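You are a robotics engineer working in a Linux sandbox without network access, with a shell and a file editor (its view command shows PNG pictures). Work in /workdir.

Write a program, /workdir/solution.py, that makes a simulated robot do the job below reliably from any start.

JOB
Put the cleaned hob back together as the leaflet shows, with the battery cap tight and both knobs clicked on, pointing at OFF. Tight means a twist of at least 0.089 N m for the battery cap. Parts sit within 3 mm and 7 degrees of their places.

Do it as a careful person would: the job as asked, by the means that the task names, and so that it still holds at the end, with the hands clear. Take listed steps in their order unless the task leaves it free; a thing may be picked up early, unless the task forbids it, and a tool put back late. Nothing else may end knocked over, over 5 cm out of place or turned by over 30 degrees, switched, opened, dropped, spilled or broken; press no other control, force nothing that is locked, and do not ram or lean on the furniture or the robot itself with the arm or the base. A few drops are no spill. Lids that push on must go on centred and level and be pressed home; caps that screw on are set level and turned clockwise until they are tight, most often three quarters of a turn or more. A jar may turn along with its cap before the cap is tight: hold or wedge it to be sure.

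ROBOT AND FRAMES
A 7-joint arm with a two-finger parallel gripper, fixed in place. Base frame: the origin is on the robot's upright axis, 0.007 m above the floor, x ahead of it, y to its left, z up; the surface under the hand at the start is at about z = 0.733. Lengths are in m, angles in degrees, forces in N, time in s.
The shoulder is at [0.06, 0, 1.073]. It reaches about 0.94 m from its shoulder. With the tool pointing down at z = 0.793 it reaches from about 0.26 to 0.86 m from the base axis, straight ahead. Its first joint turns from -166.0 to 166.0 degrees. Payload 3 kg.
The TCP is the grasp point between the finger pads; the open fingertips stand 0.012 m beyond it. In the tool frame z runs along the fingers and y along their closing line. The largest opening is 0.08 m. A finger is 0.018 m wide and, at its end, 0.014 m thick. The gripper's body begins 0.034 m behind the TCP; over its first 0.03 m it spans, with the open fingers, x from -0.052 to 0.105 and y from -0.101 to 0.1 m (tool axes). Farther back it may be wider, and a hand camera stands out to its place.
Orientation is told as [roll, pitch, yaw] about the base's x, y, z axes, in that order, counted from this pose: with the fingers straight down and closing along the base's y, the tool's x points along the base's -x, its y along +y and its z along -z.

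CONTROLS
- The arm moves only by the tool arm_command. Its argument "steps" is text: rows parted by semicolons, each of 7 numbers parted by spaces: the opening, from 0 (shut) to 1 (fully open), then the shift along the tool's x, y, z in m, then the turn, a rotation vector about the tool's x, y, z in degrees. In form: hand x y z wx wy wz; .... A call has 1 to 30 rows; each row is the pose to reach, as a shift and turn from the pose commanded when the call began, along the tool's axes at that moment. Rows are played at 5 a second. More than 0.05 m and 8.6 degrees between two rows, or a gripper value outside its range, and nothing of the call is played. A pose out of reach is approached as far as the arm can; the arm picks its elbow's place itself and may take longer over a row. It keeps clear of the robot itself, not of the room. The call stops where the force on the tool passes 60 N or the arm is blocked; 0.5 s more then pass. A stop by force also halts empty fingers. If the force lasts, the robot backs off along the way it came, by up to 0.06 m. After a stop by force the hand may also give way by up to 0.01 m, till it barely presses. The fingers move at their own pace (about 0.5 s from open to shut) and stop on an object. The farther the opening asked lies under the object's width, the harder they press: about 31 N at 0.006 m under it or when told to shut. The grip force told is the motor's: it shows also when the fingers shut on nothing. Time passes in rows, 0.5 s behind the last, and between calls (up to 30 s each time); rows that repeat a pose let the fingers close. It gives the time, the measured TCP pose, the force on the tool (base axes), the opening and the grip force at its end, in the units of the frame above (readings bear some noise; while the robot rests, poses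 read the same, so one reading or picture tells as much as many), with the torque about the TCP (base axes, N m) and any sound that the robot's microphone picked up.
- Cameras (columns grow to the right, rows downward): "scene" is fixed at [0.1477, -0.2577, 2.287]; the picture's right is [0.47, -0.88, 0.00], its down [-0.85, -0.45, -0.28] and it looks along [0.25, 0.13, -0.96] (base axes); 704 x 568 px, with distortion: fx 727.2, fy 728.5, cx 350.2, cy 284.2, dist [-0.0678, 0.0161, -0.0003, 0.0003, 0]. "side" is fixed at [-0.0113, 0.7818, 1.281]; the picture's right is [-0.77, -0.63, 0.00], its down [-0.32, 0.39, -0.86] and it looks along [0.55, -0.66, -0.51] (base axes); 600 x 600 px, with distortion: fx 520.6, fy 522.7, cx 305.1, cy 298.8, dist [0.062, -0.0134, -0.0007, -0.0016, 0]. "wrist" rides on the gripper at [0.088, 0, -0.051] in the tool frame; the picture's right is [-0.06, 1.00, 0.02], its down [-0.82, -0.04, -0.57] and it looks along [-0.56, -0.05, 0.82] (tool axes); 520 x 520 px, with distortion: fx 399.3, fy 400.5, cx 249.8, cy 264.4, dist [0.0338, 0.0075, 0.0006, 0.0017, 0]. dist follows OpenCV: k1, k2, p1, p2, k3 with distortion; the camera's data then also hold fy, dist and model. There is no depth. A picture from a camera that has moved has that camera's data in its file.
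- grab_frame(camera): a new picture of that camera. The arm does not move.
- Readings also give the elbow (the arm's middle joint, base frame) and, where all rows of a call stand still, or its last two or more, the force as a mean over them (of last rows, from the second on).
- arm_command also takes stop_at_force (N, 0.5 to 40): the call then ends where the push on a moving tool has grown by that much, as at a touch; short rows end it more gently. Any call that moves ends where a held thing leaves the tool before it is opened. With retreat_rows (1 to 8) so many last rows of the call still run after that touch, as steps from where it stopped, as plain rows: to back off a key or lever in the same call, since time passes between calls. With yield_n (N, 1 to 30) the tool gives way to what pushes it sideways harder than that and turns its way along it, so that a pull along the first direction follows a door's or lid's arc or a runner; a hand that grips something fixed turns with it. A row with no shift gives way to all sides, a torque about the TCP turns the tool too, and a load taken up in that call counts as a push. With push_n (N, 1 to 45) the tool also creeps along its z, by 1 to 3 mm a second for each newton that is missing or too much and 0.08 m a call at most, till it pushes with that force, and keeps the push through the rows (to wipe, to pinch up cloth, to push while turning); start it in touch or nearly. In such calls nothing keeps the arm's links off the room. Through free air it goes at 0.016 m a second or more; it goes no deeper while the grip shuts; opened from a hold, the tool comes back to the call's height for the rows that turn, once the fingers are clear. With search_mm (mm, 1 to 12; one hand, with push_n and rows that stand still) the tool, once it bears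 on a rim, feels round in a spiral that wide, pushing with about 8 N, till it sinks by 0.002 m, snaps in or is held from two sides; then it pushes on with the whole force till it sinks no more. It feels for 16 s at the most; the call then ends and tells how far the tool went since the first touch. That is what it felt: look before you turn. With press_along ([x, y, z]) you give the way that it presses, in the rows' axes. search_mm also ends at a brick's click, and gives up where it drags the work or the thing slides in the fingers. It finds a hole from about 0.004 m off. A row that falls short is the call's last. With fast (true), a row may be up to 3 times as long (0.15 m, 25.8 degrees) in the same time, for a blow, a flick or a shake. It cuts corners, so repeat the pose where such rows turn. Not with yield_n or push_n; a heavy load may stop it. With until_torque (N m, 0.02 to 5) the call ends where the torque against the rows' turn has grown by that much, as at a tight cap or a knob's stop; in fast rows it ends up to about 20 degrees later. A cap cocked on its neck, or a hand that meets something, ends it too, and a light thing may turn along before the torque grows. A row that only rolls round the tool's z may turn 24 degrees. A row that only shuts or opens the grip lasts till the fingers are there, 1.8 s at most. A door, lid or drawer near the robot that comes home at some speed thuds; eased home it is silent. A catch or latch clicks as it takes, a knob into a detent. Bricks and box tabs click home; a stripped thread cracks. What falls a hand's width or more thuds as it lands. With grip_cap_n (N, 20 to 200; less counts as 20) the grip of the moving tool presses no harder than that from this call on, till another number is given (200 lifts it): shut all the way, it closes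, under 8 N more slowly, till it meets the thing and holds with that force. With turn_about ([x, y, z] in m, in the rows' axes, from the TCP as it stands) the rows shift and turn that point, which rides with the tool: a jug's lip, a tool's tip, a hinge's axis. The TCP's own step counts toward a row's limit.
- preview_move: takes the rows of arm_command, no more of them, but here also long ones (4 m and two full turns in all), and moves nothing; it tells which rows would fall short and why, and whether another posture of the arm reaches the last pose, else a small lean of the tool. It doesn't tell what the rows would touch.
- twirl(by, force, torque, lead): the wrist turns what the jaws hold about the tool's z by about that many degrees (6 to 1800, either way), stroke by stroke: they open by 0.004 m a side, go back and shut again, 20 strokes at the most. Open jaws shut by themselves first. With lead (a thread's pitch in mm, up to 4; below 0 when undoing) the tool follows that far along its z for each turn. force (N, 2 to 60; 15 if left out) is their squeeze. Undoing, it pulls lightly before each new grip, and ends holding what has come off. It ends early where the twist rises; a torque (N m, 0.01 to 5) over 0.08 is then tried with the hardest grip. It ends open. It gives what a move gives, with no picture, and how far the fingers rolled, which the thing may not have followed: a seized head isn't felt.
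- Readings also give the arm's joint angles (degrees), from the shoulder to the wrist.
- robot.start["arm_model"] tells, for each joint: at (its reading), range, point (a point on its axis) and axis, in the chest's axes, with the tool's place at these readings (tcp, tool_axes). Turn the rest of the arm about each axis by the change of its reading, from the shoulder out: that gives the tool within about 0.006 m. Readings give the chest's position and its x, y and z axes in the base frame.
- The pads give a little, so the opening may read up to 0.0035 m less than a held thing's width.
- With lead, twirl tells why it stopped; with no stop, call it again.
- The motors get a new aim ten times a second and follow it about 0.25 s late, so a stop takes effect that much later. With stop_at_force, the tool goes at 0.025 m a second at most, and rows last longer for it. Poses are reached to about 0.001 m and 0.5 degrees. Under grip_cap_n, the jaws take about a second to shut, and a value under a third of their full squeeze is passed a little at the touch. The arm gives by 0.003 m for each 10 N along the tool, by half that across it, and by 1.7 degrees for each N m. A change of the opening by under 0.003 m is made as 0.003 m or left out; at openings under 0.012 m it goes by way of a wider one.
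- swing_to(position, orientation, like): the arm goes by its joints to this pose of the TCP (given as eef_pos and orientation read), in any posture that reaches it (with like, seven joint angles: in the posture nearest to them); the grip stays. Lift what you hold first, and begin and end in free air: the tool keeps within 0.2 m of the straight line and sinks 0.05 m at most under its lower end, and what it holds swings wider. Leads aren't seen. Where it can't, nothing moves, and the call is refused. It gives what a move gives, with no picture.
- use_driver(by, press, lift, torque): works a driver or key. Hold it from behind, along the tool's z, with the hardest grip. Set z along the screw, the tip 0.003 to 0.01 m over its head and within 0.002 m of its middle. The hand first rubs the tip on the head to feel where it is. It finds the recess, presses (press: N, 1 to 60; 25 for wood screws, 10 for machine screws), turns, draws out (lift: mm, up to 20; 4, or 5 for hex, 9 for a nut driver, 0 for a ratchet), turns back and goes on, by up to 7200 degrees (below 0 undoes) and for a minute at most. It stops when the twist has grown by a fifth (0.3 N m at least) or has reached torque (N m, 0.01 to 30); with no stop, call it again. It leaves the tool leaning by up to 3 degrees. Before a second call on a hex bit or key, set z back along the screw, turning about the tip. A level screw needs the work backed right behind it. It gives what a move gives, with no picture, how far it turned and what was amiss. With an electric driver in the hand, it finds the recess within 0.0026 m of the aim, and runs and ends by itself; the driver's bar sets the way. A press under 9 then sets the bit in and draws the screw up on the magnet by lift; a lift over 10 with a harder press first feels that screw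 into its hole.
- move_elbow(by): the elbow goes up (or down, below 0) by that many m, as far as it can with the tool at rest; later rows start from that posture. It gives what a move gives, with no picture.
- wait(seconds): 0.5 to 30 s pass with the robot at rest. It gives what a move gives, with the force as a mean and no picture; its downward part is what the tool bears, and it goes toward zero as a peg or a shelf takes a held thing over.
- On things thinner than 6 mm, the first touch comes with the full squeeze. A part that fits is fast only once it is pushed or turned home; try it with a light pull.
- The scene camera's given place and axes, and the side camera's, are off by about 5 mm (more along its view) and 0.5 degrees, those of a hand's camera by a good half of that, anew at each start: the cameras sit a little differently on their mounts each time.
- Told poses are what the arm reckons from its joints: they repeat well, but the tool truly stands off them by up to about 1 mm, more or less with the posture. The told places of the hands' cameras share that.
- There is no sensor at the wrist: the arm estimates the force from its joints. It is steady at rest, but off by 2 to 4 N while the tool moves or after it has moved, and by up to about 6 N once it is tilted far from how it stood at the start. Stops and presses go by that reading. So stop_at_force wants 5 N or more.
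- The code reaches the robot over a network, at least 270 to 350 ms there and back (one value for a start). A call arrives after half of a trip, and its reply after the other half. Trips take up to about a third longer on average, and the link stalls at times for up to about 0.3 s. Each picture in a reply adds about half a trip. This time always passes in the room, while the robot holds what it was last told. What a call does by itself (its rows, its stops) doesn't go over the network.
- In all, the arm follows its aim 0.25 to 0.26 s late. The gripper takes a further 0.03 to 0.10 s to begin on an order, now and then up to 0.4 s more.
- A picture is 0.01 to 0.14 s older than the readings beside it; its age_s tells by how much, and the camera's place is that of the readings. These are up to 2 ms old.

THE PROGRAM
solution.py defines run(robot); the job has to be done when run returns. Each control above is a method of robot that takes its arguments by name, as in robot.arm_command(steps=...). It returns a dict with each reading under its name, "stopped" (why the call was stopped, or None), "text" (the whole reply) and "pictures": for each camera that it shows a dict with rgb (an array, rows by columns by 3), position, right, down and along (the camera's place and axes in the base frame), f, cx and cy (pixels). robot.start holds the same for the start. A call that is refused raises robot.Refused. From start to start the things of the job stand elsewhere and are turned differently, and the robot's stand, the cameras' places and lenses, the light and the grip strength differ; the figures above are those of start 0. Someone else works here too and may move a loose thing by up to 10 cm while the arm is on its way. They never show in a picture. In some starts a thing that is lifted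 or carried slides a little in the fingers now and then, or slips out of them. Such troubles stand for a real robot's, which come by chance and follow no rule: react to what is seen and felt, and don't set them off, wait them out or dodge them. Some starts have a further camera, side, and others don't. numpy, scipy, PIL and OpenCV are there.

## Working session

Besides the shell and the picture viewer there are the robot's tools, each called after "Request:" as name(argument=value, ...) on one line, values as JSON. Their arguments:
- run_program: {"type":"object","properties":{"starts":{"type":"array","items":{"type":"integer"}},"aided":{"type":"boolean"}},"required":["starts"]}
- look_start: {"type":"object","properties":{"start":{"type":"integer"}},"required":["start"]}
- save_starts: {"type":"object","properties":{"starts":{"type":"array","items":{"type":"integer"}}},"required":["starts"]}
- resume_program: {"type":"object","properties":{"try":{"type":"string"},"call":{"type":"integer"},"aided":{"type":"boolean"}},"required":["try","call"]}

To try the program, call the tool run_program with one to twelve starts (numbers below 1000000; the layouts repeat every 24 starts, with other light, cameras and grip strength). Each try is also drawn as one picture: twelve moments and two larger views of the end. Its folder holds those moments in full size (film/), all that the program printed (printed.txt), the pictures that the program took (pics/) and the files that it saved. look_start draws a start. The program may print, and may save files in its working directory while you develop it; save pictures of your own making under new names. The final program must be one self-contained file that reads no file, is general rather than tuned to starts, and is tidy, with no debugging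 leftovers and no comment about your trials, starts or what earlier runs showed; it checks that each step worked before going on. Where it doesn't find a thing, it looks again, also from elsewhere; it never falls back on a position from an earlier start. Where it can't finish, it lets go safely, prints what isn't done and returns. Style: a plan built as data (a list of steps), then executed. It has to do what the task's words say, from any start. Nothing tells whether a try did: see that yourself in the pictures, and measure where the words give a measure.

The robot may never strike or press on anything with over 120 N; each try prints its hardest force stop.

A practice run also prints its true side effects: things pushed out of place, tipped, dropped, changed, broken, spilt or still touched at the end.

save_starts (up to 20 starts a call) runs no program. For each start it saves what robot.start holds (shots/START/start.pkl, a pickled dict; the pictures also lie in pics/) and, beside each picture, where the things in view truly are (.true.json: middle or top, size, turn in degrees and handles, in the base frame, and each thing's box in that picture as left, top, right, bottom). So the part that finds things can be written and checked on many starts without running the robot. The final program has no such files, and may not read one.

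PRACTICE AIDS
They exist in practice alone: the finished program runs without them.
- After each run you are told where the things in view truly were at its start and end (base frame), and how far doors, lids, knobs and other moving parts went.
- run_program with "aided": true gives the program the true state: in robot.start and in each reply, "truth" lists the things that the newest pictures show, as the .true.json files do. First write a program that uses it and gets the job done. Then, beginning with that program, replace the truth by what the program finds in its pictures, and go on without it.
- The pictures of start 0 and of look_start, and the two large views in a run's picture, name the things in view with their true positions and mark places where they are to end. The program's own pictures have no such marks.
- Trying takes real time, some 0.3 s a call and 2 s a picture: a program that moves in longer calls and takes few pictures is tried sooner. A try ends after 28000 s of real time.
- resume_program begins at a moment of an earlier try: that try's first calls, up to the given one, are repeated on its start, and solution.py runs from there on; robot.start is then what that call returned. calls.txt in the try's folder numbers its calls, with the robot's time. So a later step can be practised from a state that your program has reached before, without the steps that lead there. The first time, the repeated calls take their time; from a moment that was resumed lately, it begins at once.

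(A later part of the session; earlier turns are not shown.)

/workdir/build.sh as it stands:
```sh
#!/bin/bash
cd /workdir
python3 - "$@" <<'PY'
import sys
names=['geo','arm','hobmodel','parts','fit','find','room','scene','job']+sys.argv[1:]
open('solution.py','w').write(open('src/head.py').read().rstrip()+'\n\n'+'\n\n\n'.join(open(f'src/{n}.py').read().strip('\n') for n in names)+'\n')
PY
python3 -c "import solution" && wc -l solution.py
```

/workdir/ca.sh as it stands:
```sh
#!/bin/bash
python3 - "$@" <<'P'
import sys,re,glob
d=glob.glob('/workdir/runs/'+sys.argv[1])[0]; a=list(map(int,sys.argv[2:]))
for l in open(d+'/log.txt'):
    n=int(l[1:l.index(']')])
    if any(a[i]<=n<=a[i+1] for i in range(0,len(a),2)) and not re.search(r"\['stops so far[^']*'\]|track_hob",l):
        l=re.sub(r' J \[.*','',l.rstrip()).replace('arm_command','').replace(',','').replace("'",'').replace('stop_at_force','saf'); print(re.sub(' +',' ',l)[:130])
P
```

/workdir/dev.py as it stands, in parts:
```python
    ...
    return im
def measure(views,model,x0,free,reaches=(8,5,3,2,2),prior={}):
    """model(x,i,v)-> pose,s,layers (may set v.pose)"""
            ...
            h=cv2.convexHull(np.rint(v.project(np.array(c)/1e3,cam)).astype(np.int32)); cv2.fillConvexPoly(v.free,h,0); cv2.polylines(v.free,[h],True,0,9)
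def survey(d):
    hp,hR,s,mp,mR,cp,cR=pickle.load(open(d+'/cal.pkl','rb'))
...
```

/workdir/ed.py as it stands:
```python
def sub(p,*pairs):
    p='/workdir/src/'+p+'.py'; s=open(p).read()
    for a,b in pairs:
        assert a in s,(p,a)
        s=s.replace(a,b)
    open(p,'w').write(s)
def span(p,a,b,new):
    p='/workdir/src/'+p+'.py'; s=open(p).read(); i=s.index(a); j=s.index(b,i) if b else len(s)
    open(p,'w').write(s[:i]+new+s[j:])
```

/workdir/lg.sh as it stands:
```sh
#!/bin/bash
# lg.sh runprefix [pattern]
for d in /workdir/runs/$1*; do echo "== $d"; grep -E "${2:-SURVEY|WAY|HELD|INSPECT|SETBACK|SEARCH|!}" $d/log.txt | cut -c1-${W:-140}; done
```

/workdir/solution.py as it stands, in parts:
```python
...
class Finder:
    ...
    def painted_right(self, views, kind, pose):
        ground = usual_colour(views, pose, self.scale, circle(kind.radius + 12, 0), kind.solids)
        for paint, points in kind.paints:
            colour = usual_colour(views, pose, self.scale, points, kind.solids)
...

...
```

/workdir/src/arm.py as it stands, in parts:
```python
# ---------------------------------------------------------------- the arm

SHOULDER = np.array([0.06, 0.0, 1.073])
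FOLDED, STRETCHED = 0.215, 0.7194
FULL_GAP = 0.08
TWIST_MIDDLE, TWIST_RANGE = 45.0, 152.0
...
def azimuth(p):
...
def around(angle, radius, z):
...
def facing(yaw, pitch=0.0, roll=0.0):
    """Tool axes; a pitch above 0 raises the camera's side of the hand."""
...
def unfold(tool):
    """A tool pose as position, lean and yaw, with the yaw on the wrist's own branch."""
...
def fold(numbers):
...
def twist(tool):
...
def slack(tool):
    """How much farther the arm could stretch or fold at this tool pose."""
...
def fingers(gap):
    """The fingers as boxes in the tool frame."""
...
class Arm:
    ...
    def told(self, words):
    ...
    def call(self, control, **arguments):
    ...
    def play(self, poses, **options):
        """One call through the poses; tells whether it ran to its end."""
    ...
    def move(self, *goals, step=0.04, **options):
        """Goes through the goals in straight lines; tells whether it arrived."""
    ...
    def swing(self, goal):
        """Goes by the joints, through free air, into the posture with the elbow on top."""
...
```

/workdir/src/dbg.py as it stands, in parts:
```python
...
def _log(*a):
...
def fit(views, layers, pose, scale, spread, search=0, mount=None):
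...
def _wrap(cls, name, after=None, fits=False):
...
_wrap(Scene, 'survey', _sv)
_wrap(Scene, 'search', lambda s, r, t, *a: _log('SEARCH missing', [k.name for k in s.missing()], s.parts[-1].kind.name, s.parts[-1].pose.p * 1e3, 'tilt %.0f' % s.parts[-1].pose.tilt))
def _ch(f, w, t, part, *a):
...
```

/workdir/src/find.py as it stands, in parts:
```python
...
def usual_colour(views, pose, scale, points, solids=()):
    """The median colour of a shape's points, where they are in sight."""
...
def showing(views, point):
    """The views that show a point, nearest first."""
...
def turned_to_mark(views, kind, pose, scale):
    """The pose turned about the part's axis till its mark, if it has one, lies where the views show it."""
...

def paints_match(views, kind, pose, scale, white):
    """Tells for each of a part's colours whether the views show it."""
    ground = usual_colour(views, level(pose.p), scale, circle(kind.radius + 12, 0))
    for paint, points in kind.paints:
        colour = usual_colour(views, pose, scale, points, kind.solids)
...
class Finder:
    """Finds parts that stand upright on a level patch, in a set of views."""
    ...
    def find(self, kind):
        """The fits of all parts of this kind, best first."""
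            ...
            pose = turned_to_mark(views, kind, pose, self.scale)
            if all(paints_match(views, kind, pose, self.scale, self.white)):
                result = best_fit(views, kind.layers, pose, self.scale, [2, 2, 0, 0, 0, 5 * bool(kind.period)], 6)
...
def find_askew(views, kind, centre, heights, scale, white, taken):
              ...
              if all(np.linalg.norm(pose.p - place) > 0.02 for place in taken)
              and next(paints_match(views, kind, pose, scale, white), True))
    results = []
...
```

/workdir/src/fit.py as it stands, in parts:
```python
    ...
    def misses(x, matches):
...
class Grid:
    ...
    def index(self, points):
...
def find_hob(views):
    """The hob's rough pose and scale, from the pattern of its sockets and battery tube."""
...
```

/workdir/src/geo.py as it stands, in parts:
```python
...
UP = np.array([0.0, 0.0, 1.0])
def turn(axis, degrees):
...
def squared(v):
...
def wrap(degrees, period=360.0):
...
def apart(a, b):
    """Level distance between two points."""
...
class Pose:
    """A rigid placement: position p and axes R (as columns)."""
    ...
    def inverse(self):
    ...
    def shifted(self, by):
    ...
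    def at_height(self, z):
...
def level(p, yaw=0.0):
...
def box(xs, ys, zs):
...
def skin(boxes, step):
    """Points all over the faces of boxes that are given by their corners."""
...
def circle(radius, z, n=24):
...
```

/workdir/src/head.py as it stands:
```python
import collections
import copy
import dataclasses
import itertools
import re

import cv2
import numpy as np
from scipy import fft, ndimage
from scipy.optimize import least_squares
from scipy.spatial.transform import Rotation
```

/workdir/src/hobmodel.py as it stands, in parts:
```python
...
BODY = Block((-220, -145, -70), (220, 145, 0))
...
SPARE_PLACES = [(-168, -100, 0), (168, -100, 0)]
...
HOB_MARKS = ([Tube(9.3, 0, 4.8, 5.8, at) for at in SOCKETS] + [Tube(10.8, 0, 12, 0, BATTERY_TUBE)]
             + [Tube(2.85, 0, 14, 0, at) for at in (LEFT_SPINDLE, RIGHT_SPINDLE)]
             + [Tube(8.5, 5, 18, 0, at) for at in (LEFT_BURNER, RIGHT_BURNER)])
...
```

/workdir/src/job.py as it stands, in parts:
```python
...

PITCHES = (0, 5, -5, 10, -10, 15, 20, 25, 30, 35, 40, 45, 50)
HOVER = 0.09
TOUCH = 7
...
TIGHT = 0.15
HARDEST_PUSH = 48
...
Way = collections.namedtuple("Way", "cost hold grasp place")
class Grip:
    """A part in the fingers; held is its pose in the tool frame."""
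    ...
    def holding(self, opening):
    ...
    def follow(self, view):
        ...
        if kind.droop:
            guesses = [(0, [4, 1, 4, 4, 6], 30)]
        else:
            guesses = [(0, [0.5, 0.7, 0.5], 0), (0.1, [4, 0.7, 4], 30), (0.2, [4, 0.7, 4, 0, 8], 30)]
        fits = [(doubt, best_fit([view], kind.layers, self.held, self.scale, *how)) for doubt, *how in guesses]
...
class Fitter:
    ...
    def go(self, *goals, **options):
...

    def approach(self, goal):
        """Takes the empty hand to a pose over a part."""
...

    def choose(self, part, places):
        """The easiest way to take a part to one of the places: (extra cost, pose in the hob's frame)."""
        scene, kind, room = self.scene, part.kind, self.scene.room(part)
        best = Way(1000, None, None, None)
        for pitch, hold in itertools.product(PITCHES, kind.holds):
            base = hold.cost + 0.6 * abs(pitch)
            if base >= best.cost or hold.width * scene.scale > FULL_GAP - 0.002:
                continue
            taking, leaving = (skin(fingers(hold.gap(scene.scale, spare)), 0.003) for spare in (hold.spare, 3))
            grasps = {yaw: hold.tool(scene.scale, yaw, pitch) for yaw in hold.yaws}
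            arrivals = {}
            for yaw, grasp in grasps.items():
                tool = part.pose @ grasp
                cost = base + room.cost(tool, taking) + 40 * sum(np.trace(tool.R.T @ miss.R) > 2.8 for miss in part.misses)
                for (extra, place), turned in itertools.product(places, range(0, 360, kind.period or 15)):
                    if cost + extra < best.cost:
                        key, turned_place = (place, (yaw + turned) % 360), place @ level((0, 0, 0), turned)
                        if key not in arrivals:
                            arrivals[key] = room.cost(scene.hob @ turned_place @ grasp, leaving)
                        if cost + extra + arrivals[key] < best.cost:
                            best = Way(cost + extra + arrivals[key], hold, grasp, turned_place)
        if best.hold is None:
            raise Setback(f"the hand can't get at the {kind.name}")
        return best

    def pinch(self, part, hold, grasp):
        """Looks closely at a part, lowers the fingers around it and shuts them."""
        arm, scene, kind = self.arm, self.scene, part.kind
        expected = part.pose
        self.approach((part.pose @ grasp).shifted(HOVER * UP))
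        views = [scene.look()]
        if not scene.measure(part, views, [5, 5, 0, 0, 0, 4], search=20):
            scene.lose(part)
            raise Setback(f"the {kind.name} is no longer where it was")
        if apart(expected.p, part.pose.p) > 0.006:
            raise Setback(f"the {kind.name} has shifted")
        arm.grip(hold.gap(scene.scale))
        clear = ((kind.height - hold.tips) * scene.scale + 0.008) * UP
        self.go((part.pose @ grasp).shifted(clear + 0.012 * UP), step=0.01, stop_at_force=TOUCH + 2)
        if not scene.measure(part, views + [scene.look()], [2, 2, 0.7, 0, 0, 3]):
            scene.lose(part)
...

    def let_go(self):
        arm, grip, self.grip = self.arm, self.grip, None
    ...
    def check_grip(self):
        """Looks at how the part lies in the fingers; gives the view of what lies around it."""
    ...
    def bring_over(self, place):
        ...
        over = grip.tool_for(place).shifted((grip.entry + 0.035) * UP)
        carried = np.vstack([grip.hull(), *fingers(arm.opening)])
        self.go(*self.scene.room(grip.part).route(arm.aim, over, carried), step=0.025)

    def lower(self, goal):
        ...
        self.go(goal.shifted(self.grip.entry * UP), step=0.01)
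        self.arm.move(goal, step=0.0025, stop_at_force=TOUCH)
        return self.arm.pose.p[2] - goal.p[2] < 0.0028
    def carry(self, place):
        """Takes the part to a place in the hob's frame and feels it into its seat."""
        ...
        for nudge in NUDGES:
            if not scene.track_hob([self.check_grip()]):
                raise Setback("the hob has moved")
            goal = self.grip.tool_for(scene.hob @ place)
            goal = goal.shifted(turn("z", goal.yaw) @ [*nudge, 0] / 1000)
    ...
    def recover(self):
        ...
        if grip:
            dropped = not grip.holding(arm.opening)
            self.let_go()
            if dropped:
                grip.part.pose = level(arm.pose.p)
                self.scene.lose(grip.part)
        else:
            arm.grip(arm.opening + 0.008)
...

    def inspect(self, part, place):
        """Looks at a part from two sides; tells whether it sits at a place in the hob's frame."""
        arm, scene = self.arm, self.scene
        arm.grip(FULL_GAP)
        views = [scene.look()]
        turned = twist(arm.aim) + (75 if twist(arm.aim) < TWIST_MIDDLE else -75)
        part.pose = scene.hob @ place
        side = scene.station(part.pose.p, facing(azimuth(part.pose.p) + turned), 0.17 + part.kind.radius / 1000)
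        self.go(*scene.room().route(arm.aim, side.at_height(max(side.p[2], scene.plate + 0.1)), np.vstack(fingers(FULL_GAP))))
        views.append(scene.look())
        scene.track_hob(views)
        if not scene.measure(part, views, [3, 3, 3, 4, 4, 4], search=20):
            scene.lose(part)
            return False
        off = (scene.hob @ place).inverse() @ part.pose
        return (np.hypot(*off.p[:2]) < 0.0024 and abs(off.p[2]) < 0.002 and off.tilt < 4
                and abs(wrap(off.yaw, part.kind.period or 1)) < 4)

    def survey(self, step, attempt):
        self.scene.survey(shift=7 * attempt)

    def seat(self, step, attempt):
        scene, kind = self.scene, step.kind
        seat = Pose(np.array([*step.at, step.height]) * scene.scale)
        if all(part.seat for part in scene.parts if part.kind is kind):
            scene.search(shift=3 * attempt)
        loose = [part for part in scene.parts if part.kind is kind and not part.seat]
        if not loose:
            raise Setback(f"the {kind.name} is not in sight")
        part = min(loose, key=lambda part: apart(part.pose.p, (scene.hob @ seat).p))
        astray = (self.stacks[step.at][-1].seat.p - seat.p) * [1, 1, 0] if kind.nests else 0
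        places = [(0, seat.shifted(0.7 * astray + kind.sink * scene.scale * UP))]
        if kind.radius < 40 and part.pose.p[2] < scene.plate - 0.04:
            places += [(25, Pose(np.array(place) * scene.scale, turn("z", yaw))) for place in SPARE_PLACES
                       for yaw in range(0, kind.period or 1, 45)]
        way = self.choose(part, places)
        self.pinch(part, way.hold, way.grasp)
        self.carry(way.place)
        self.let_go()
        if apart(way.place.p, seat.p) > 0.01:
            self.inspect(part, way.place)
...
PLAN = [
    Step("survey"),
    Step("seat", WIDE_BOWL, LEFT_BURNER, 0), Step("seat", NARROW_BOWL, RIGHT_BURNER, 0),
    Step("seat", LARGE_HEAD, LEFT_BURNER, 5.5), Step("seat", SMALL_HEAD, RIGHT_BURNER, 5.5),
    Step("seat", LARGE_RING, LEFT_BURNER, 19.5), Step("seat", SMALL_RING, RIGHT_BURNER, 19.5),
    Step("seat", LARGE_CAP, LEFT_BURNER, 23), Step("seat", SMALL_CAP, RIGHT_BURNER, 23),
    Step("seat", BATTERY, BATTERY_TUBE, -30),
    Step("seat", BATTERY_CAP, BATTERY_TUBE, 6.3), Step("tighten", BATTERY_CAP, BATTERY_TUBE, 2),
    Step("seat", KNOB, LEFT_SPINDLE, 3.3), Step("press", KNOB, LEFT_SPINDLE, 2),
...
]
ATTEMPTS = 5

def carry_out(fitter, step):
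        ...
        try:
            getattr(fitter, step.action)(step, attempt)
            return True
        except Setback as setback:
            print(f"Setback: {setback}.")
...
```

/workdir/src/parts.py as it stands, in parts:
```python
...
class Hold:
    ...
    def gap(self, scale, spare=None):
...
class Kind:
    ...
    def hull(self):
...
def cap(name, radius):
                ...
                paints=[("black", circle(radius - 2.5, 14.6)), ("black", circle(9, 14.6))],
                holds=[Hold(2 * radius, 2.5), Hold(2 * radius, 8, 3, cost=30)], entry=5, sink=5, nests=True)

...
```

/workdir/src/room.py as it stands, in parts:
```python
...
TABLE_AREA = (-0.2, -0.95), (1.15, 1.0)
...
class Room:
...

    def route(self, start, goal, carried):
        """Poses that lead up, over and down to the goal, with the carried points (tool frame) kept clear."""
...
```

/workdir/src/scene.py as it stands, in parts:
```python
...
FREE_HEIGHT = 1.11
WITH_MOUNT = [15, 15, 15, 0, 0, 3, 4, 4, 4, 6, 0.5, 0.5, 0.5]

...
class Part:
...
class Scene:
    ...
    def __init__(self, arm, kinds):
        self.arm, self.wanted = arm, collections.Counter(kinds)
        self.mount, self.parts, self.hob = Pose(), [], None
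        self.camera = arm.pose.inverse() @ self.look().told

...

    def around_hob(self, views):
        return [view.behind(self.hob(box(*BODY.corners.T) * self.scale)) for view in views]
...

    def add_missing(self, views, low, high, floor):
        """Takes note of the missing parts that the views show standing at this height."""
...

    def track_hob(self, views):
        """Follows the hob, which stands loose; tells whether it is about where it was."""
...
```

```bash
cd /workdir && python3 - <<'E'
from ed import *
sub('arm',("0.215, 0.7194","0.16, 0.7194"))
sub('find',('''def paints_match(views, kind, pose, scale, white):
    """Tells for each of a part's colours whether the views show it."""
    ground = usual_colour(views, level(pose.p), scale, circle(kind.radius + 12, 0))
''','''def paints_match(views, kind, pose, scale, white, ground):
    """Tells for each of a part's colours whether the views show it."""
'''),
('''            if all(paints_match(views, kind, pose, self.scale, self.white)):''','''            ground = usual_colour(views, pose, self.scale, circle(kind.radius + 12, 0), kind.solids)
            if all(paints_match(views, kind, pose, self.scale, self.white, ground)):'''),
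("paints_match(views, kind, pose, scale, white), True)","paints_match(views, kind, pose, scale, white, 0.8 * white), True)"))
span('room','    def route(',None,'''    def route(self, start, goal, gap, load=None):
        """Poses that lead up, over and down to the goal. A load (points in the tool frame) is kept over bare ground."""
        carried = np.vstack(fingers(gap) + ([] if load is None else [load]))
        ends = np.array([[azimuth(t.p), apart(t.p, SHOULDER), t.p[2], *unfold(t)[3:]] for t in (start, goal)])
        detours = [np.minimum(ends, [np.inf, limit, *[np.inf] * 4]) for limit in (1.0, 0.72, 0.62, 0.5)]
        if load is not None:
            for radius, first, last in itertools.product(np.arange(0.3, 0.73, 0.06), (0, 0.3), (0.5, 0.8, 1)):
                detours.append(ends[0] + np.outer([first, last], ends[1] - ends[0]))
                detours[-1][:, 1] = radius
        routes = []
        for detour in detours:
            stops = [ends[0], *detour, ends[1]]
            way = [row for a, b in zip(stops, stops[1:]) for row in np.linspace(
                a, b, int(np.ceil((np.abs(b - a) / [2.5, 0.02, 1, 5, 5, 6]).max())) + 1)[1:]]
            poses = [start] + [fold(np.r_[around(*row[:3]), row[3:]]) for row in way]
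            height = 0.015 + max(t.p[2] + self.overlap(np.vstack([t(carried), self.body(t)]), 14) for t in poses)
            poses = [t.at_height(max(height, t.p[2])) for t in poses]
            short = min(slack(start), slack(goal), 0.01) - min(map(slack, poses))
            cost = height + 100 * max(short, 0) + 0.001 * len(poses)
            if load is not None:
                cost += 0.005 * sum(np.ptp(self.widened[4][self.grid.index(t(load))]) > 0.008 for t in poses)
            routes.append((cost, poses + [goal]))
        return min(routes, key=lambda route: route[0])[1]
''')
span('scene','    def survey(','    def around_hob(','''    def locate_hob(self, shift=0):
        """Finds the hob and calibrates the camera on it; gives the views from afar."""
        views = self.tour(self.near_stations(shift))
        rough = find_hob(views) or (self.hob and (self.hob, self.scale))
        if not rough:
            raise Setback("the hob is not in sight")
        close, middle = [], rough[0].p
        self.arm.swing(Pose(middle, facing(azimuth(middle))).at_height(FREE_HEIGHT))
        for turned, pitch, distance in HOB_LOOKS:
            self.arm.move(self.station(middle, facing(azimuth(middle) + turned, pitch), distance))
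            close.append(self.look())
        found = fit(close, [self.bare_marks()], *rough, WITH_MOUNT, search=25, mount=self.mount)
        found = fit(close + views, [self.bare_marks()], found.pose, found.scale, WITH_MOUNT, mount=found.mount)
        if found.support < 0.7:
            raise Setback("the hob can't be made out")
        self.hob, self.scale, self.mount, self.hob_lost = found.pose, found.scale, found.mount, False
        self.plate, self.table = (self.hob.p[2] + z * self.scale for z in BODY.z[::-1])
        self.white = usual_colour(close, self.hob, self.scale, box(range(-200, 201, 50), (-130, -70, 0, 90), (0,)))
        return views

    def survey(self, shift):
        """Finds the hob, the parts and what else stands about."""
        views = self.locate_hob(shift) + self.tour(self.far_stations(shift))
        self.add_upright(views, *TABLE_AREA, self.table)
        self.map_the_rest(self.around_hob(views))

''')
span('scene','    def add_missing(','    def measure(','''    def add_upright(self, views, low, high, floor):
        """Takes note of the missing parts that the views show standing at this height."""
        views = self.around_hob(views) if floor < self.plate else views
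        finder = Finder(views, low, high, floor, self.scale, self.white)
        found = [(result, kind) for kind in self.missing() for result in finder.find(kind)]
        for result, kind in sorted(found, key=lambda pair: -pair[0].support):
            if self.missing()[kind] and all(apart(part.pose.p, result.pose.p) > 0.015 for part in self.parts):
                self.parts.append(Part(kind, result.pose))

    def find_fallen(self, views, kind, near):
        """The pose of a part that lies anyhow near a point, if the views show one."""
        taken = [part.pose.p for part in self.parts if part.kind is kind or not part.seat]
        heights = np.arange(self.table, self.plate + 0.06, 0.004)
        found = find_askew(views, kind, np.r_[near[:2], self.plate], heights, self.scale, self.white, taken)
        return found.pose if found and found.support > 0.56 else None

    def look_around(self, point):
        """Pictures of a spot from four sides, as near as the arm gets."""
        room, point = self.room(), np.r_[point[:2], self.plate - 0.02]
        stations = [self.station(point, facing(azimuth(point) + turned, pitch), distance) for distance in (0.28, 0.38)
                    for pitch in (12, 25, 52) for turned in range(-90, 181, 30)]
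        stations = [tool for tool in stations if room.cost(tool, np.vstack(fingers(FULL_GAP))) < 3]
        eyes = np.array([(tool @ self.camera).p for tool in stations]).reshape(-1, 3) - point
        wanted = circle(0.11, 0.26, 4) @ turn("z", -azimuth(point))
        chosen = {stations[squared(eyes - eye).argmin()] for eye in wanted if stations}
        views = []
        for station in sorted(chosen, key=twist):
            if views:
                self.arm.move(*room.route(self.arm.aim, station, FULL_GAP))
            else:
                self.approach(station)
            views.append(self.look())
        return views

    def approach(self, goal):
        """Takes the empty hand through free air to a pose; tells whether it arrived."""
        self.arm.gap = FULL_GAP
        self.rise()
        self.arm.swing(Pose(around(azimuth(goal.p), np.clip(apart(goal.p, SHOULDER), 0.45, 0.62), FREE_HEIGHT), goal.R))
        return self.arm.move(*self.room().route(self.arm.aim, goal, FULL_GAP))

    def search_near(self, kind, point):
        """Looks for a missing part around a point; tells whether it was found."""
        views, count = self.look_around(point), self.missing()[kind]
        pose = views and self.find_fallen(views, kind, point)
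        if pose:
            self.parts.append(Part(kind, self.settled(pose)))
        for floor in (self.table, self.plate):
            self.add_upright(views, point - 0.2, point + 0.2, floor)
        return self.missing()[kind] < count

    def search_all(self, kind, shift):
        """Looks for a missing part all over the table, first where it was last seen."""
        views = self.tour(self.near_stations(shift) + self.far_stations(shift)[::-1])
        self.add_upright(views, *TABLE_AREA, self.table)
        patches = self.hob(box(np.arange(-0.72, 0.73, 0.12), np.arange(-0.12, 0.49, 0.12), (0,)))
        for patch in sorted(patches, key=lambda patch: apart(patch, self.last_seen.get(kind, self.hob.p))):
            near = showing(views, patch)[:4]
            if not self.missing()[kind]:
                return
            pose = len(near) > 1 and self.find_fallen(near, kind, patch)
            if pose and self.search_near(kind, pose(kind.middle * self.scale)):
                return

    def lose(self, part, near):
        self.parts.remove(part)
        self.last_seen[part.kind] = near
        self.search_near(part.kind, near)

    def settled(self, pose):
        """The pose made level, if it stands on the table or the plate."""
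        for floor in (self.table, self.plate):
            if pose.tilt < 5 and abs(pose.p[2] - floor) < 0.0025:
                return level([*pose.p[:2], floor], pose.yaw)
        return pose

''')
span('scene','    def track_hob(',None,'''    def bare_marks(self):
        return [mark for mark in HOB_MARKS
                if all(apart(mark.at * self.scale, part.seat.p) > 0.005 for part in self.parts if part.seat)]

    def track_hob(self, views):
        """Follows the hob, which stands loose."""
        found = fit(views, [self.bare_marks()], self.hob.at_height(self.plate), self.scale, [1.5, 1.5, 0.7, 0, 0, 0.3])
        if found.points > 60 and found.support > 0.55:
            self.hob = found.pose
        elif found.points > 120 and found.support < 0.35:
            self.hob_lost = True
            raise Setback("the hob has moved")
''')
sub('scene',("WITH_MOUNT = ","HOB_LOOKS = ((0, 25, 0.28), (-80, 12, 0.25), (0, -12, 0.24), (85, 12, 0.25), (170, 20, 0.25))\nWITH_MOUNT = "),
("        self.mount, self.parts, self.hob = Pose(), [], None\n","        self.mount, self.parts, self.last_seen = Pose(), [], {}\n        self.hob, self.hob_lost = None, False\n"))

span('job','    def approach(','    def choose(','')
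span('job','    def choose(','    def let_go(','''    def choose(self, part, places):
        """The easiest way to take a part to one of the places: (extra cost, pose in the hob's frame)."""
        scene, kind, room = self.scene, part.kind, self.scene.room(part)
        best = Way(1000, None, None, None)
        for pitch, hold in itertools.product(PITCHES, kind.holds):
            base = hold.cost + 0.6 * abs(pitch)
            if base >= best.cost or hold.width * scene.scale > WIDEST_HOLD or pitch < -10 - part.pose.tilt:
                continue
            taking, leaving = (skin(fingers(hold.gap(scene.scale, spare)), 0.003) for spare in (hold.spare, 3))
            arrivals = {}
            for yaw in hold.yaws:
                grasp = hold.tool(scene.scale, yaw, pitch)
                tool = part.pose @ grasp
                tried = sum(np.trace(tool.R.T @ miss.R) > 2.8 for miss in part.misses)
                cost = base + room.cost(tool, taking) + 40 * tried
                for (extra, place), turned in itertools.product(places, range(0, 360, kind.period or 15)):
                    if cost + extra < best.cost:
                        key, turned_place = (place, (yaw + turned) % 360), place @ level((0, 0, 0), turned)
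                        if key not in arrivals:
                            arrivals[key] = room.cost(scene.hob @ turned_place @ grasp, leaving)
                        if cost + extra + arrivals[key] < best.cost:
                            best = Way(cost + extra + arrivals[key], hold, grasp, turned_place)
        if best.hold is None:
            raise Setback(f"the hand can't get at the {kind.name}")
        return best

    def pinch(self, part, hold, grasp):
        """Looks closely at a part, lowers the fingers around it and shuts them."""
        arm, scene, kind = self.arm, self.scene, part.kind
        askew = np.array([0, 0, 1.5, 2, 2, 0]) * (part.pose.tilt > 0.1)
        tool, views = part.pose @ grasp, []
        tips = tool(np.vstack(fingers(FULL_GAP)))[:, 2].min()
        clear = (part.pose(kind.hull * scene.scale)[:, 2].max() - tips + 0.008) * UP

        def look_closely(spread, search=0):
            views.append(scene.look())
            if not scene.measure(part, views, spread + askew, search):
                scene.lose(part, part.pose.p)
                raise Setback(f"the {kind.name} is no longer where it was")
            return part.pose @ grasp

        if not scene.approach(tool.shifted(HOVER * UP)):
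            raise Setback(f"the hand didn't get over the {kind.name}")
        if apart(tool.p, look_closely([5, 5, 0, 0, 0, 4], search=20).p) > 0.006:
            raise Setback(f"the {kind.name} has shifted")
        arm.grip(hold.gap(scene.scale))
        self.go((part.pose @ grasp).shifted(clear + 0.012 * UP), step=0.01, stop_at_force=TOUCH + 2)
        tool = look_closely([2, 2, 0.7, 0, 0, 3])
        self.go(tool.shifted(clear), step=0.005)
        arm.move(tool, step=0.002, stop_at_force=TOUCH)
        if arm.pose.p[2] - tool.p[2] > 0.0015:
            raise Setback(f"the fingers met something beside the {kind.name}")
        grip = Grip(part, hold, arm.pose, scene.scale)
        if not grip.holding(arm.grip(0)):
            arm.grip(hold.gap(scene.scale))
            raise Setback(f"the fingers missed the {kind.name}")
        self.grip = grip

''')
sub('job',("PITCHES = (0, 5, -5, 10, -10, 15, 20, 25, 30, 35, 40, 45, 50)\n","PITCHES = sorted(range(-55, 51, 5), key=abs)\nWIDEST_HOLD = 0.0755\n"),
('''        carried = np.vstack([grip.hull(), *fingers(arm.opening)])
        self.go(*self.scene.room(grip.part).route(arm.aim, over, carried), step=0.025)''','''        self.go(*self.scene.room(grip.part).route(arm.aim, over, arm.opening, grip.hull()), step=0.03)'''),
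("self.arm.move(goal, step=0.0025, stop_at_force=TOUCH)","self.arm.move(goal, step=0.002, stop_at_force=TOUCH)"),
('''            if not scene.track_hob([self.check_grip()]):
                raise Setback("the hob has moved")
''','''            scene.track_hob([self.check_grip()])
'''),
('''            dropped = not grip.holding(arm.opening)
            self.let_go()
            if dropped:
                grip.part.pose = level(arm.pose.p)
                self.scene.lose(grip.part)
''','''            dropped, beneath = not grip.holding(arm.opening), (arm.pose @ grip.held).p
            self.let_go()
            if dropped:
                self.scene.lose(grip.part, beneath)
'''),
("[4, 0.7, 4], 30), (0.2, [4, 0.7, 4, 0, 8], 30)]","[4, 0.7, 4], 45), (0.2, [4, 0.7, 4, 0, 8], 45)]"),
("[4, 1, 4, 4, 6], 30)","[4, 1, 4, 4, 6], 45)"))
span('job','    def inspect(','# ------------------------------------------------','''    def inspect(self, part, place):
        """Looks at a part from two sides; tells whether it sits at a place in the hob's frame."""
        arm, scene, kind = self.arm, self.scene, part.kind
        arm.grip(FULL_GAP)
        views = [scene.look()]
        turned = twist(arm.aim) + (75 if twist(arm.aim) < TWIST_MIDDLE else -75)
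        part.pose = scene.hob @ place
        side = scene.station(part.pose.p, facing(azimuth(part.pose.p) + turned), 0.17 + kind.radius / 1000)
        self.go(*scene.room().route(arm.aim, side.at_height(max(side.p[2], scene.plate + 0.1)), FULL_GAP))
        views.append(scene.look())
        scene.track_hob(views)
        part.pose = turned_to_mark(views, kind, part.pose, scene.scale) if kind is KNOB else part.pose
        if not scene.measure(part, views, [3, 3, 3, 4, 4, 4], search=20):
            scene.lose(part, part.pose.p)
            return False
        part.pose = scene.settled(part.pose) if place.p[2] == 0 and kind.radius < 40 else part.pose
        return self.sits(part, place)

    def sits(self, part, place):
        kind, off = part.kind, (self.scene.hob @ place).inverse() @ part.pose
        seen = (kind.height - min(kind.height / 2, 10)) * self.scene.scale * UP
        shift = off(seen) - seen
        return (np.hypot(*shift[:2]) < 0.0023 and abs(shift[2]) < 0.002 and off.tilt < 4.5
                and abs(wrap(off.yaw, kind.period or 1)) < 4)

    def survey(self, step, attempt):
        self.scene.survey(shift=7 * attempt)

    def seat(self, step, attempt):
        """Puts a loose part on its seat, by way of a spare place on the plate if it needs a new grip."""
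        scene, kind = self.scene, step.kind
        seat = Pose(np.array([*step.at, step.height]) * scene.scale)
        if not scene.loose(kind):
            scene.search_all(kind, shift=3 * attempt)
        if not scene.loose(kind):
            raise Setback(f"the {kind.name} is not in sight")
        part = min(scene.loose(kind), key=lambda part: apart(part.pose.p, (scene.hob @ seat).p))
        if not self.sits(part, seat):
            astray = (self.stacks[step.at][-1].seat.p - seat.p) * [1, 1, 0] if kind.nests else 0
            places = [(0, seat.shifted(0.7 * astray + kind.sink * scene.scale * UP))]
            if kind.radius < 40 and (part.pose.p[2] < scene.plate - 0.02 or part.pose.tilt > 30):
                places += [(25, level(np.array(place) * scene.scale, yaw)) for place in SPARE_PLACES
                           for yaw in range(0, kind.period or 1, 45)]
            way = self.choose(part, places)
            part.misses.append(part.pose @ way.grasp)
            self.pinch(part, way.hold, way.grasp)
            self.arm.sounds.clear()
            self.carry(way.place)
            self.let_go()
            part.misses.clear()
            if apart(way.place.p, seat.p) > 0.01:
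                self.inspect(part, way.place)
                return False
            if not self.inspect(part, Pose(seat.p, way.place.R)):
                raise Setback(f"the {kind.name} doesn't sit right")
        found = scene.hob.inverse() @ part.pose
        part.seat = level(found.p, found.yaw).at_height(seat.p[2])
        self.stacks[step.at].append(part)
        return True

    def seated(self, step, attempt):
        """The part that the step before has seated; it is seated anew if it has been lost since."""
        if self.stacks[step.at][-1] not in self.scene.parts and not self.seat(PLAN[PLAN.index(step) - 1], attempt):
            raise Setback(f"the {step.kind.name} is off its seat")
        return self.stacks[step.at][-1], Pose(np.array([*step.at, step.height]) * self.scene.scale)

    def tighten(self, step, attempt):
        """Turns the battery cap clockwise until the twist rises."""
        arm, hold = self.arm, step.kind.holds[1]
        part, home = self.seated(step, attempt)
        part.pose = level(part.pose.p)
        self.pinch(part, hold, hold.tool(self.scene.scale, azimuth(part.pose.p) + 150, 0))
        arm.play([arm.aim @ level((0, 0, 0), 12 * max(k, 0)) for k in range(-1, 19)], push_n=5, until_torque=TIGHT)
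        arm.call("twirl", by=1080, force=20, torque=TIGHT, lead=2.2)
        arm.aim, tight = arm.pose, arm.told("rose to the torque")
        self.let_go()
        if not (self.inspect(part, home) and tight):
            raise Setback("the battery cap is not tight")
        return True

    def clicked(self):
        """Whether the knob was last heard to snap on, rather than to pop off."""
        return [sound for sound in self.arm.sounds if sound in ("snap", "pop")][-1:] == ["snap"]

    def push(self, direction, done, farthest):
        """Pushes (-1) or pulls (1) a little harder call by call, giving way sideways, so the hob stays put."""
        arm = self.arm
        start, rest, push = arm.pose, arm.force, np.zeros(3)
        for _ in range(18):
            if done() or abs(push[2]) > HARDEST_PUSH or abs(arm.pose.p[2] - start.p[2]) > farthest:
                break
            arm.play([arm.aim.shifted([push[0] / 1e4, push[1] / 1e4, 0.0015 * direction])] * 2)
            push = arm.force - rest
        arm.move(arm.pose, step=0.003)

    def press(self, step, attempt):
        """Points a knob at OFF and pushes it until it clicks. One that sits fast but askew is pulled loose first."""
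        arm, scene, hold = self.arm, self.scene, step.kind.holds[0]
        part, home = self.seated(step, attempt)
        part.pose = level(part.pose.p, part.pose.yaw)
        grasp = min((hold.tool(scene.scale, yaw, 0) for yaw in hold.yaws),
                    key=lambda grasp: abs(twist(part.pose @ grasp) - TWIST_MIDDLE))
        self.pinch(part, hold, grasp)
        askew = wrap(part.pose.yaw - scene.hob.yaw)
        if abs(askew) > (3 if self.clicked() else 1.5):
            aimed = Pose(arm.aim.p, turn("z", -askew) @ arm.aim.R)
            self.push(1, lambda: not self.clicked(), 0.003)
            if not self.clicked():
                arm.move(aimed.shifted(0.002 * UP), aimed, step=0.001, stop_at_force=TOUCH)
        self.push(-1, self.clicked, 0.008)
        self.let_go()
        if not (self.inspect(part, home) and self.clicked()):
            raise Setback("the knob has not clicked on pointing at OFF")
        return True


''')
sub('job',("BURNER, 19.5)","BURNER, 20)"),("BURNER, 23)","BURNER, 25)"),("BATTERY_TUBE, 6.3)","BATTERY_TUBE, 5.3)"),("BATTERY_TUBE, 2)","BATTERY_TUBE, 1.7)"),("ATTEMPTS = 5","ATTEMPTS = 10"),
('''            getattr(fitter, step.action)(step, attempt)
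            return True
''','''            if fitter.scene.hob_lost:
                fitter.scene.locate_hob()
            if getattr(fitter, step.action)(step, attempt):
                return True
'''))
sub('scene',("    def add_upright(","    def loose(self, kind):\n        return [part for part in self.parts if part.kind is kind and not part.seat]\n\n    def add_upright("))
sub('parts',("entry=5, sink=5, nests=True)","entry=5, sink=5)"))
span('dbg',"_wrap(Scene, 'search'","def _ch",'''for _n in ('search_near', 'search_all'):
    _wrap(Scene, _n, lambda s, r, t, k, *a, _n=_n: _log('SEARCH', _n, k.name, [((p.pose.p * 1e3).round().tolist(), round(p.pose.tilt)) for p in s.loose(k)], 'cpu %.0f' % t))
_fa = find_askew
def find_askew(views, kind, centre, *a):
    r = _fa(views, kind, centre, *a)
    _log('  askew', len(views), centre * 1e3, r and (r.pose.p * 1e3, round(r.pose.tilt), round(r.support, 2))); return r
''')
E
./build.sh dbg; python3 t9.py | sed -n 2,3p
```

```text
1574 solution.py
small burner cap 3 (array([0.4789, 0.0208, 0.8475]), 4, 4, 0.7940199335548173) 2.9
large burner cap 3 (array([0.4733, 0.236 , 0.85  ]), 12, -1, 0.6842105263157895) 3.1
```

```bash
cd /workdir && python3 - <<'E'
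from ed import *
sub('job',("        self.scene.survey(shift=7 * attempt)\n","        self.scene.survey(shift=7 * attempt)\n        return True\n"))
E
./build.sh dbg
```

```text
1575 solution.py
```

Request:
run_program(starts=[121,122,123,124])

```text
start 121: the program ran to its end; ended at 826 s after 362 calls; force stops 0; side effects: none; picture: runs/018_start121/film.png
truly, at the start (base frame, m): demonstration hob middle [0.436, 0.126, 0.793], turned -88.0 degrees; wide-holed drip bowl middle [0.552, 0.489, 0.751], turned -78.0 degrees; large burner head middle [0.736, 0.436, 0.753], turned 34.0 degrees; large flame ring middle [0.746, -0.208, 0.75], turned -12.0 degrees; large burner cap middle [0.73, -0.342, 0.751], turned -66.0 degrees; pan support middle [0.342, 0.459, 0.774], turned -84.0 degrees; narrow-holed drip bowl middle [0.615, -0.2, 0.751], turned -81.0 degrees; small burner head middle [0.483, 0.598, 0.753], turned 172.0 degrees; small flame ring middle [0.626, -0.37, 0.75], turned 128.0 degrees; small burner cap middle [0.697, 0.579, 0.751], turned 97.0 degrees; pan support middle [0.387, -0.246, 0.774], turned -81.0 degrees; spark battery middle [0.48, -0.389, 0.769], turned 16.0 degrees; gas knob middle [0.364, 0.633, 0.757], turned 97.0 degrees; gas knob middle [0.829, -0.237, 0.757], turned -129.0 degrees; battery cap middle [0.597, 0.673, 0.756], turned -137.0 degrees; hob leaflet middle [0.841, 0.108, 0.881], turned -88.0 degrees
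truly, at the end (base frame, m): demonstration hob middle [0.436, 0.126, 0.793], turned -88.0 degrees; wide-holed drip bowl middle [0.472, 0.235, 0.822], turned 6.0 degrees; large burner head middle [0.472, 0.235, 0.831], turned -88.0 degrees; large flame ring middle [0.472, 0.234, 0.841], turned 5.0 degrees; large burner cap middle [0.472, 0.234, 0.849], turned -3.0 degrees; pan support middle [0.342, 0.459, 0.774], turned -84.0 degrees; narrow-holed drip bowl middle [0.481, 0.021, 0.822], turned -53.0 degrees; small burner head middle [0.481, 0.022, 0.831], turned -88.0 degrees; small flame ring middle [0.482, 0.022, 0.841], turned 160.0 degrees; small burner cap middle [0.482, 0.022, 0.849], turned -65.0 degrees; pan support middle [0.387, -0.246, 0.774], turned -81.0 degrees; spark battery middle [0.326, 0.121, 0.81], turned 77.0 degrees; gas knob middle [0.364, 0.633, 0.757], turned 97.0 degrees; gas knob middle [0.829, -0.237, 0.757], turned -129.0 degrees; battery cap middle [0.597, 0.673, 0.756], turned -137.0 degrees
Setback: the battery doesn't sit right.
Setback: the hand can't get at the battery.
Setback: the hand can't get at the battery.
Setback: the hand can't get at the battery.
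Setback: the hand can't get at the battery.
Setback: the hand can't get at the battery.
Setback: the hand can't get at the battery.
Setback: the hand can't get at the battery.
Setback: the hand can't get at the battery.
Setback: the hand can't get at the battery.
Not done: seat the battery, seat the battery cap, tighten the battery cap, seat the knob, press the knob, seat the knob, press the knob, seat the pan support, seat the pan support

start 122: the program ran to its end; ended at 1574 s after 728 calls; force stops 0; side effects: none; picture: runs/018_start122/film.png
truly, at the start (base frame, m): demonstration hob middle [0.547, 0.019, 0.787], turned -1.0 degrees; wide-holed drip bowl middle [0.6, -0.365, 0.747], turned -103.0 degrees; large burner head middle [0.724, 0.571, 0.749], turned -2.0 degrees; large flame ring middle [0.837, -0.392, 0.746], turned 161.0 degrees; large burner cap middle [0.723, -0.197, 0.747], turned 96.0 degrees; pan support middle [0.386, 0.347, 0.768], turned -110.0 degrees; narrow-holed drip bowl middle [0.577, 0.25, 0.747], turned -61.0 degrees; small burner head middle [0.623, 0.448, 0.749], turned -70.0 degrees; small flame ring middle [0.722, 0.361, 0.746], turned 3.0 degrees; small burner cap middle [0.524, 0.567, 0.747], turned -81.0 degrees; pan support middle [0.428, -0.38, 0.768], turned 84.0 degrees; spark battery middle [0.411, -0.539, 0.764], turned 145.0 degrees; gas knob middle [0.529, 0.448, 0.753], turned 89.0 degrees; gas knob middle [0.541, -0.559, 0.753], turned 125.0 degrees; battery cap middle [0.683, -0.534, 0.752], turned 142.0 degrees
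truly, at the end (base frame, m): demonstration hob middle [0.546, 0.02, 0.787], turned -1.0 degrees; wide-holed drip bowl middle [0.445, 0.06, 0.814], turned -61.0 degrees; large burner head middle [0.445, 0.059, 0.822], turned -1.0 degrees; large flame ring middle [0.445, 0.061, 0.833], turned 87.0 degrees; large burner cap middle [0.445, 0.061, 0.84], turned 80.0 degrees; pan support middle [0.444, 0.06, 0.836], turned -1.0 degrees; narrow-holed drip bowl middle [0.648, 0.056, 0.814], turned -136.0 degrees; small burner head middle [0.648, 0.058, 0.822], turned -1.0 degrees; small flame ring middle [0.649, 0.059, 0.833], turned 17.0 degrees; small burner cap middle [0.649, 0.059, 0.84], turned -126.0 degrees; pan support middle [0.647, 0.057, 0.836], turned -91.0 degrees; spark battery middle [0.545, -0.084, 0.803], turned -169.0 degrees; gas knob middle [0.646, -0.085, 0.822], turned 1.0 degrees; gas knob middle [0.444, -0.083, 0.822], turned 2.0 degrees; battery cap middle [0.545, -0.084, 0.821], turned -102.0 degrees
Setback: the wide-holed drip bowl doesn't go into its seat.
Setback: the hob has moved.
Setback: the hob has moved.
Setback: the hob has moved.
Setback: the hob has moved.
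The hob is back together.

start 123: the program ran to its end; ended at 683 s after 324 calls; force stops 0; side effects: none; picture: runs/018_start123/film.png
truly, at the start (base frame, m): demonstration hob middle [0.415, 0.095, 0.794], turned -85.0 degrees; wide-holed drip bowl middle [0.62, -0.272, 0.756], turned -78.0 degrees; large burner head middle [0.567, 0.534, 0.758], turned -55.0 degrees; large flame ring middle [0.557, -0.383, 0.755], turned 108.0 degrees; large burner cap middle [0.743, 0.427, 0.756], turned -148.0 degrees; pan support middle [0.37, 0.416, 0.777], turned -95.0 degrees; narrow-holed drip bowl middle [0.588, 0.406, 0.756], turned 63.0 degrees; small burner head middle [0.432, 0.586, 0.758], turned -78.0 degrees; small flame ring middle [0.666, 0.239, 0.755], turned -75.0 degrees; small burner cap middle [0.757, -0.337, 0.756], turned -15.0 degrees; pan support middle [0.397, -0.29, 0.777], turned -71.0 degrees; spark battery middle [0.422, -0.436, 0.773], turned -95.0 degrees; gas knob middle [0.672, -0.09, 0.761], turned 146.0 degrees; gas knob middle [0.244, 0.509, 0.761], turned 53.0 degrees; battery cap middle [0.624, -0.509, 0.76], turned -17.0 degrees
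truly, at the end (base frame, m): demonstration hob middle [0.416, 0.095, 0.794], turned -85.0 degrees; wide-holed drip bowl middle [0.445, 0.195, 0.821], turned -30.0 degrees; large burner head middle [0.443, 0.195, 0.829], turned -86.0 degrees; large flame ring middle [0.444, 0.196, 0.838], turned 122.0 degrees; large burner cap middle [0.444, 0.196, 0.845], turned -83.0 degrees; pan support middle [0.37, 0.416, 0.777], turned -95.0 degrees; narrow-holed drip bowl middle [0.461, 0.001, 0.821], turned 64.0 degrees; small burner head middle [0.461, 0.001, 0.829], turned -85.0 degrees; small flame ring middle [0.462, 0.001, 0.838], turned -115.0 degrees; small burner cap middle [0.462, 0.001, 0.845], turned 7.0 degrees; pan support middle [0.397, -0.29, 0.777], turned -71.0 degrees; spark battery middle [0.5, -0.444, 0.756], turned -26.0 degrees; gas knob middle [0.672, -0.09, 0.761], turned 146.0 degrees; gas knob middle [0.244, 0.509, 0.761], turned 53.0 degrees; battery cap middle [0.624, -0.509, 0.76], turned -17.0 degrees
Setback: the narrow-holed drip bowl is no longer where it was.
Setback: the arm stopped: stopped in row 9: the held thing left the tool; the commanded pose is now the measured one.
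Setback: the arm stopped: stopped in row 9: the held thing left the tool; the commanded pose is now the measured one.
Setback: the hand can't get at the battery.
Setback: the hand can't get at the battery.
Setback: the hand can't get at the battery.
Setback: the hand can't get at the battery.
Setback: the hand can't get at the battery.
Setback: the hand can't get at the battery.
Setback: the hand can't get at the battery.
Setback: the hand can't get at the battery.
Setback: the hand can't get at the battery.
Not done: seat the battery, seat the battery cap, tighten the battery cap, seat the knob, press the knob, seat the knob, press the knob, seat the pan support, seat the pan support

start 124: the program ran to its end; ended at 1186 s after 516 calls; force stops 0; side effects: none; picture: runs/018_start124/film.png
truly, at the start (base frame, m): demonstration hob middle [0.45, 0.089, 0.776], turned -88.0 degrees; wide-holed drip bowl middle [0.581, 0.46, 0.738], turned 78.0 degrees; large burner head middle [0.63, 0.629, 0.74], turned 9.0 degrees; large flame ring middle [0.741, 0.403, 0.737], turned 109.0 degrees; large burner cap middle [0.639, -0.061, 0.738], turned 68.0 degrees; pan support middle [0.385, 0.422, 0.759], turned -106.0 degrees; narrow-holed drip bowl middle [0.736, -0.226, 0.738], turned -96.0 degrees; small burner head middle [0.709, 0.583, 0.74], turned 122.0 degrees; small flame ring middle [0.65, 0.118, 0.737], turned -169.0 degrees; small burner cap middle [0.62, -0.32, 0.738], turned 168.0 degrees; pan support middle [0.441, -0.333, 0.759], turned -159.0 degrees; spark battery middle [0.482, -0.448, 0.755], turned 34.0 degrees; gas knob middle [0.376, 0.607, 0.743], turned -72.0 degrees; gas knob middle [0.675, -0.415, 0.743], turned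 76.0 degrees; battery cap middle [0.488, 0.584, 0.742], turned 27.0 degrees
truly, at the end (base frame, m): demonstration hob middle [0.451, 0.089, 0.776], turned -88.0 degrees; wide-holed drip bowl middle [0.487, 0.189, 0.803], turned 67.0 degrees; large burner head middle [0.486, 0.189, 0.811], turned -88.0 degrees; large flame ring middle [0.487, 0.189, 0.821], turned 20.0 degrees; large burner cap middle [0.487, 0.19, 0.828], turned 111.0 degrees; pan support middle [0.385, 0.422, 0.759], turned -106.0 degrees; narrow-holed drip bowl middle [0.491, -0.008, 0.803], turned -71.0 degrees; small burner head middle [0.492, -0.009, 0.811], turned -89.0 degrees; small flame ring middle [0.493, -0.009, 0.821], turned 13.0 degrees; small burner cap middle [0.494, -0.009, 0.828], turned -160.0 degrees; pan support middle [0.441, -0.333, 0.759], turned -159.0 degrees; spark battery middle [0.35, 0.086, 0.792], turned 125.0 degrees; gas knob middle [0.376, 0.607, 0.743], turned -72.0 degrees; gas knob middle [0.675, -0.415, 0.743], turned 76.0 degrees; battery cap middle [0.488, 0.584, 0.742], turned 27.0 degrees
Setback: the fingers met something beside the narrow-holed drip bowl.
Setback: the narrow-holed drip bowl is no longer where it was.
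Setback: the narrow-holed drip bowl doesn't sit right.
Setback: the fingers met something beside the narrow-holed drip bowl.
Setback: the fingers met something beside the narrow-holed drip bowl.
Setback: the fingers met something beside the narrow-holed drip bowl.
Setback: the narrow-holed drip bowl has shifted.
Setback: the narrow-holed drip bowl is no longer where it was.
Setback: the small burner head doesn't sit right.
Setback: the battery doesn't sit right.
Setback: the hand can't get at the battery.
Setback: the hand can't get at the battery.
Setback: the hand can't get at the battery.
Setback: the hand can't get at the battery.
Setback: the hand can't get at the battery.
Setback: the hand can't get at the battery.
Setback: the hand can't get at the battery.
Setback: the hand can't get at the battery.
Setback: the hand can't get at the battery.
Not done: seat the battery, seat the battery cap, tighten the battery cap, seat the knob, press the knob, seat the knob, press the knob, seat the pan support, seat the pan support
```

```bash
cd /workdir; ls -l --time-style=full-iso runs/018*/survey.pkl runs/018*/log.txt | awk '{print $7,$9}'; W=125 ./lg.sh 018_start122 'SURVEY|INSPECT|SETBACK|heard|rolled' | head -40; ./ca.sh 018_start121 330 346 | grep -E 'measure|INSPECT|WAY'; W=150 ./lg.sh 018_start123 'askew|SEARCH|left the'
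```

```text
15:50:19.915501245 runs/018_start121/log.txt
15:40:19.134737463 runs/018_start121/survey.pkl
16:00:58.507524585 runs/018_start122/log.txt
15:40:29.790057998 runs/018_start122/survey.pkl
15:47:56.363495998 runs/018_start123/log.txt
15:40:29.233988821 runs/018_start123/survey.pkl
15:54:27.987554798 runs/018_start124/log.txt
15:40:26.329329314 runs/018_start124/survey.pkl
== /workdir/runs/018_start122
[52] SURVEY [546.4  19.5 808. ] -0.51 0.965 [ 1.5 -0.9  0.7] missing [] cpu 27
[97] SETBACK in carry the wide-holed drip bowl doesn't go into its seat
[131] INSPECT wide-holed drip bowl True [0.1 0.2 0.1] [ 0.   0.2 -0. ]
[159] INSPECT narrow-holed drip bowl True [ 0.6 -0.8  0.3] [-0.3  0.1 -0. ]
[184] INSPECT large burner head True [ 0.3 -0.1 -0.2] [ 0.   0.  -0.2]
[207] INSPECT large burner head True [-0.2 -0.4  0.4] [ 0.1  0.3 -0.1]
[229] INSPECT small burner head True [ 0.8  0.2 -0.2] [ 0.1 -0.4 -0.1]
[253] INSPECT large flame ring True [0.7 1.7 0.3] [ 0.5 -0.7  0. ]
[276] INSPECT small flame ring True [0.3 1.3 0.2] [ 0.1 -1.2  0.1]
[298] INSPECT large burner cap True [ 0.2  1.8 -0.1] [ 0.8 -0.3  0. ]
[321] INSPECT small burner cap True [ 1.3  1.8 -0.6] [ 0.9 -0.3 -0. ]
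[344] INSPECT battery True [ 0.7 -0.2 -0.1] [-0.2 -1.3 -0. ]
[367] INSPECT battery cap True [-0.   0.1  0.1] [-0.   0.6 -0. ]
[379]   ! ['fingers rolled: 693.0', 'strokes: 6', 'stopped: the twist at the wrist rose to the torque asked for']
[386] INSPECT battery cap True [ 0.2  0.  -0.7] [ 0.1 -0.5 -0. ]
[409] INSPECT knob True [ 0.3  0.  -0.7] [0.4 0.3 1. ]
[425]   ! ['heard: snap']
[433] INSPECT knob True [-0.1  0.1 -0.6] [0.4 0.2 0.7]
[464] INSPECT knob True [ 0.4  0.2 -0.5] [0.5 0.3 0.7]
[484]   ! ['heard: snap']
[492] INSPECT knob True [ 0.2  0.1 -0.7] [0.4 0.3 0.9]
[505] SETBACK in track_hob the hob has moved
[551] SETBACK in track_hob the hob has moved
[607] INSPECT pan support True [-1.1  0.5  0.3] [-0.2  0.1  0. ]
[621] SETBACK in track_hob the hob has moved
[670] SETBACK in track_hob the hob has moved
[727] INSPECT pan support True [-1.   0.   0.2] [-0.2  0.2  0. ]
== /workdir/runs/018_start123
[92]   askew 4 [587.5 406.5 815.1] (array([626. , 339.4, 749.5]), 1, 0.83)
[92] SEARCH search_near narrow-holed drip bowl [([626.0, 339.0, 750.0], 0)] cpu 7
[175]   ! ['heard: thud', 'stopped in row 9: the held thing left the tool; the commanded pose is ']
[175] SETBACK in carry the arm stopped: stopped in row 9: the held thing left the tool; the commanded pose is now the measured one
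[189]   askew 4 [ 654.3 -263.5  815.1] (array([ 626.5, -308.7,  749.9]), 0, 0.85)
[189] SEARCH search_near large flame ring [([627.0, -309.0, 750.0], 0)] cpu 5
[292]   ! ['stopped in row 9: the held thing left the tool; the commanded pose is ']
[292] SETBACK in carry the arm stopped: stopped in row 9: the held thing left the tool; the commanded pose is now the measured one
[306]   askew 4 [ 557.1 -378.7  815.1] (array([ 510.2, -422.7,  756.3]), 90, 0.96)
[306] SEARCH search_near battery [([510.0, -423.0, 756.0], 90)] cpu 4
```

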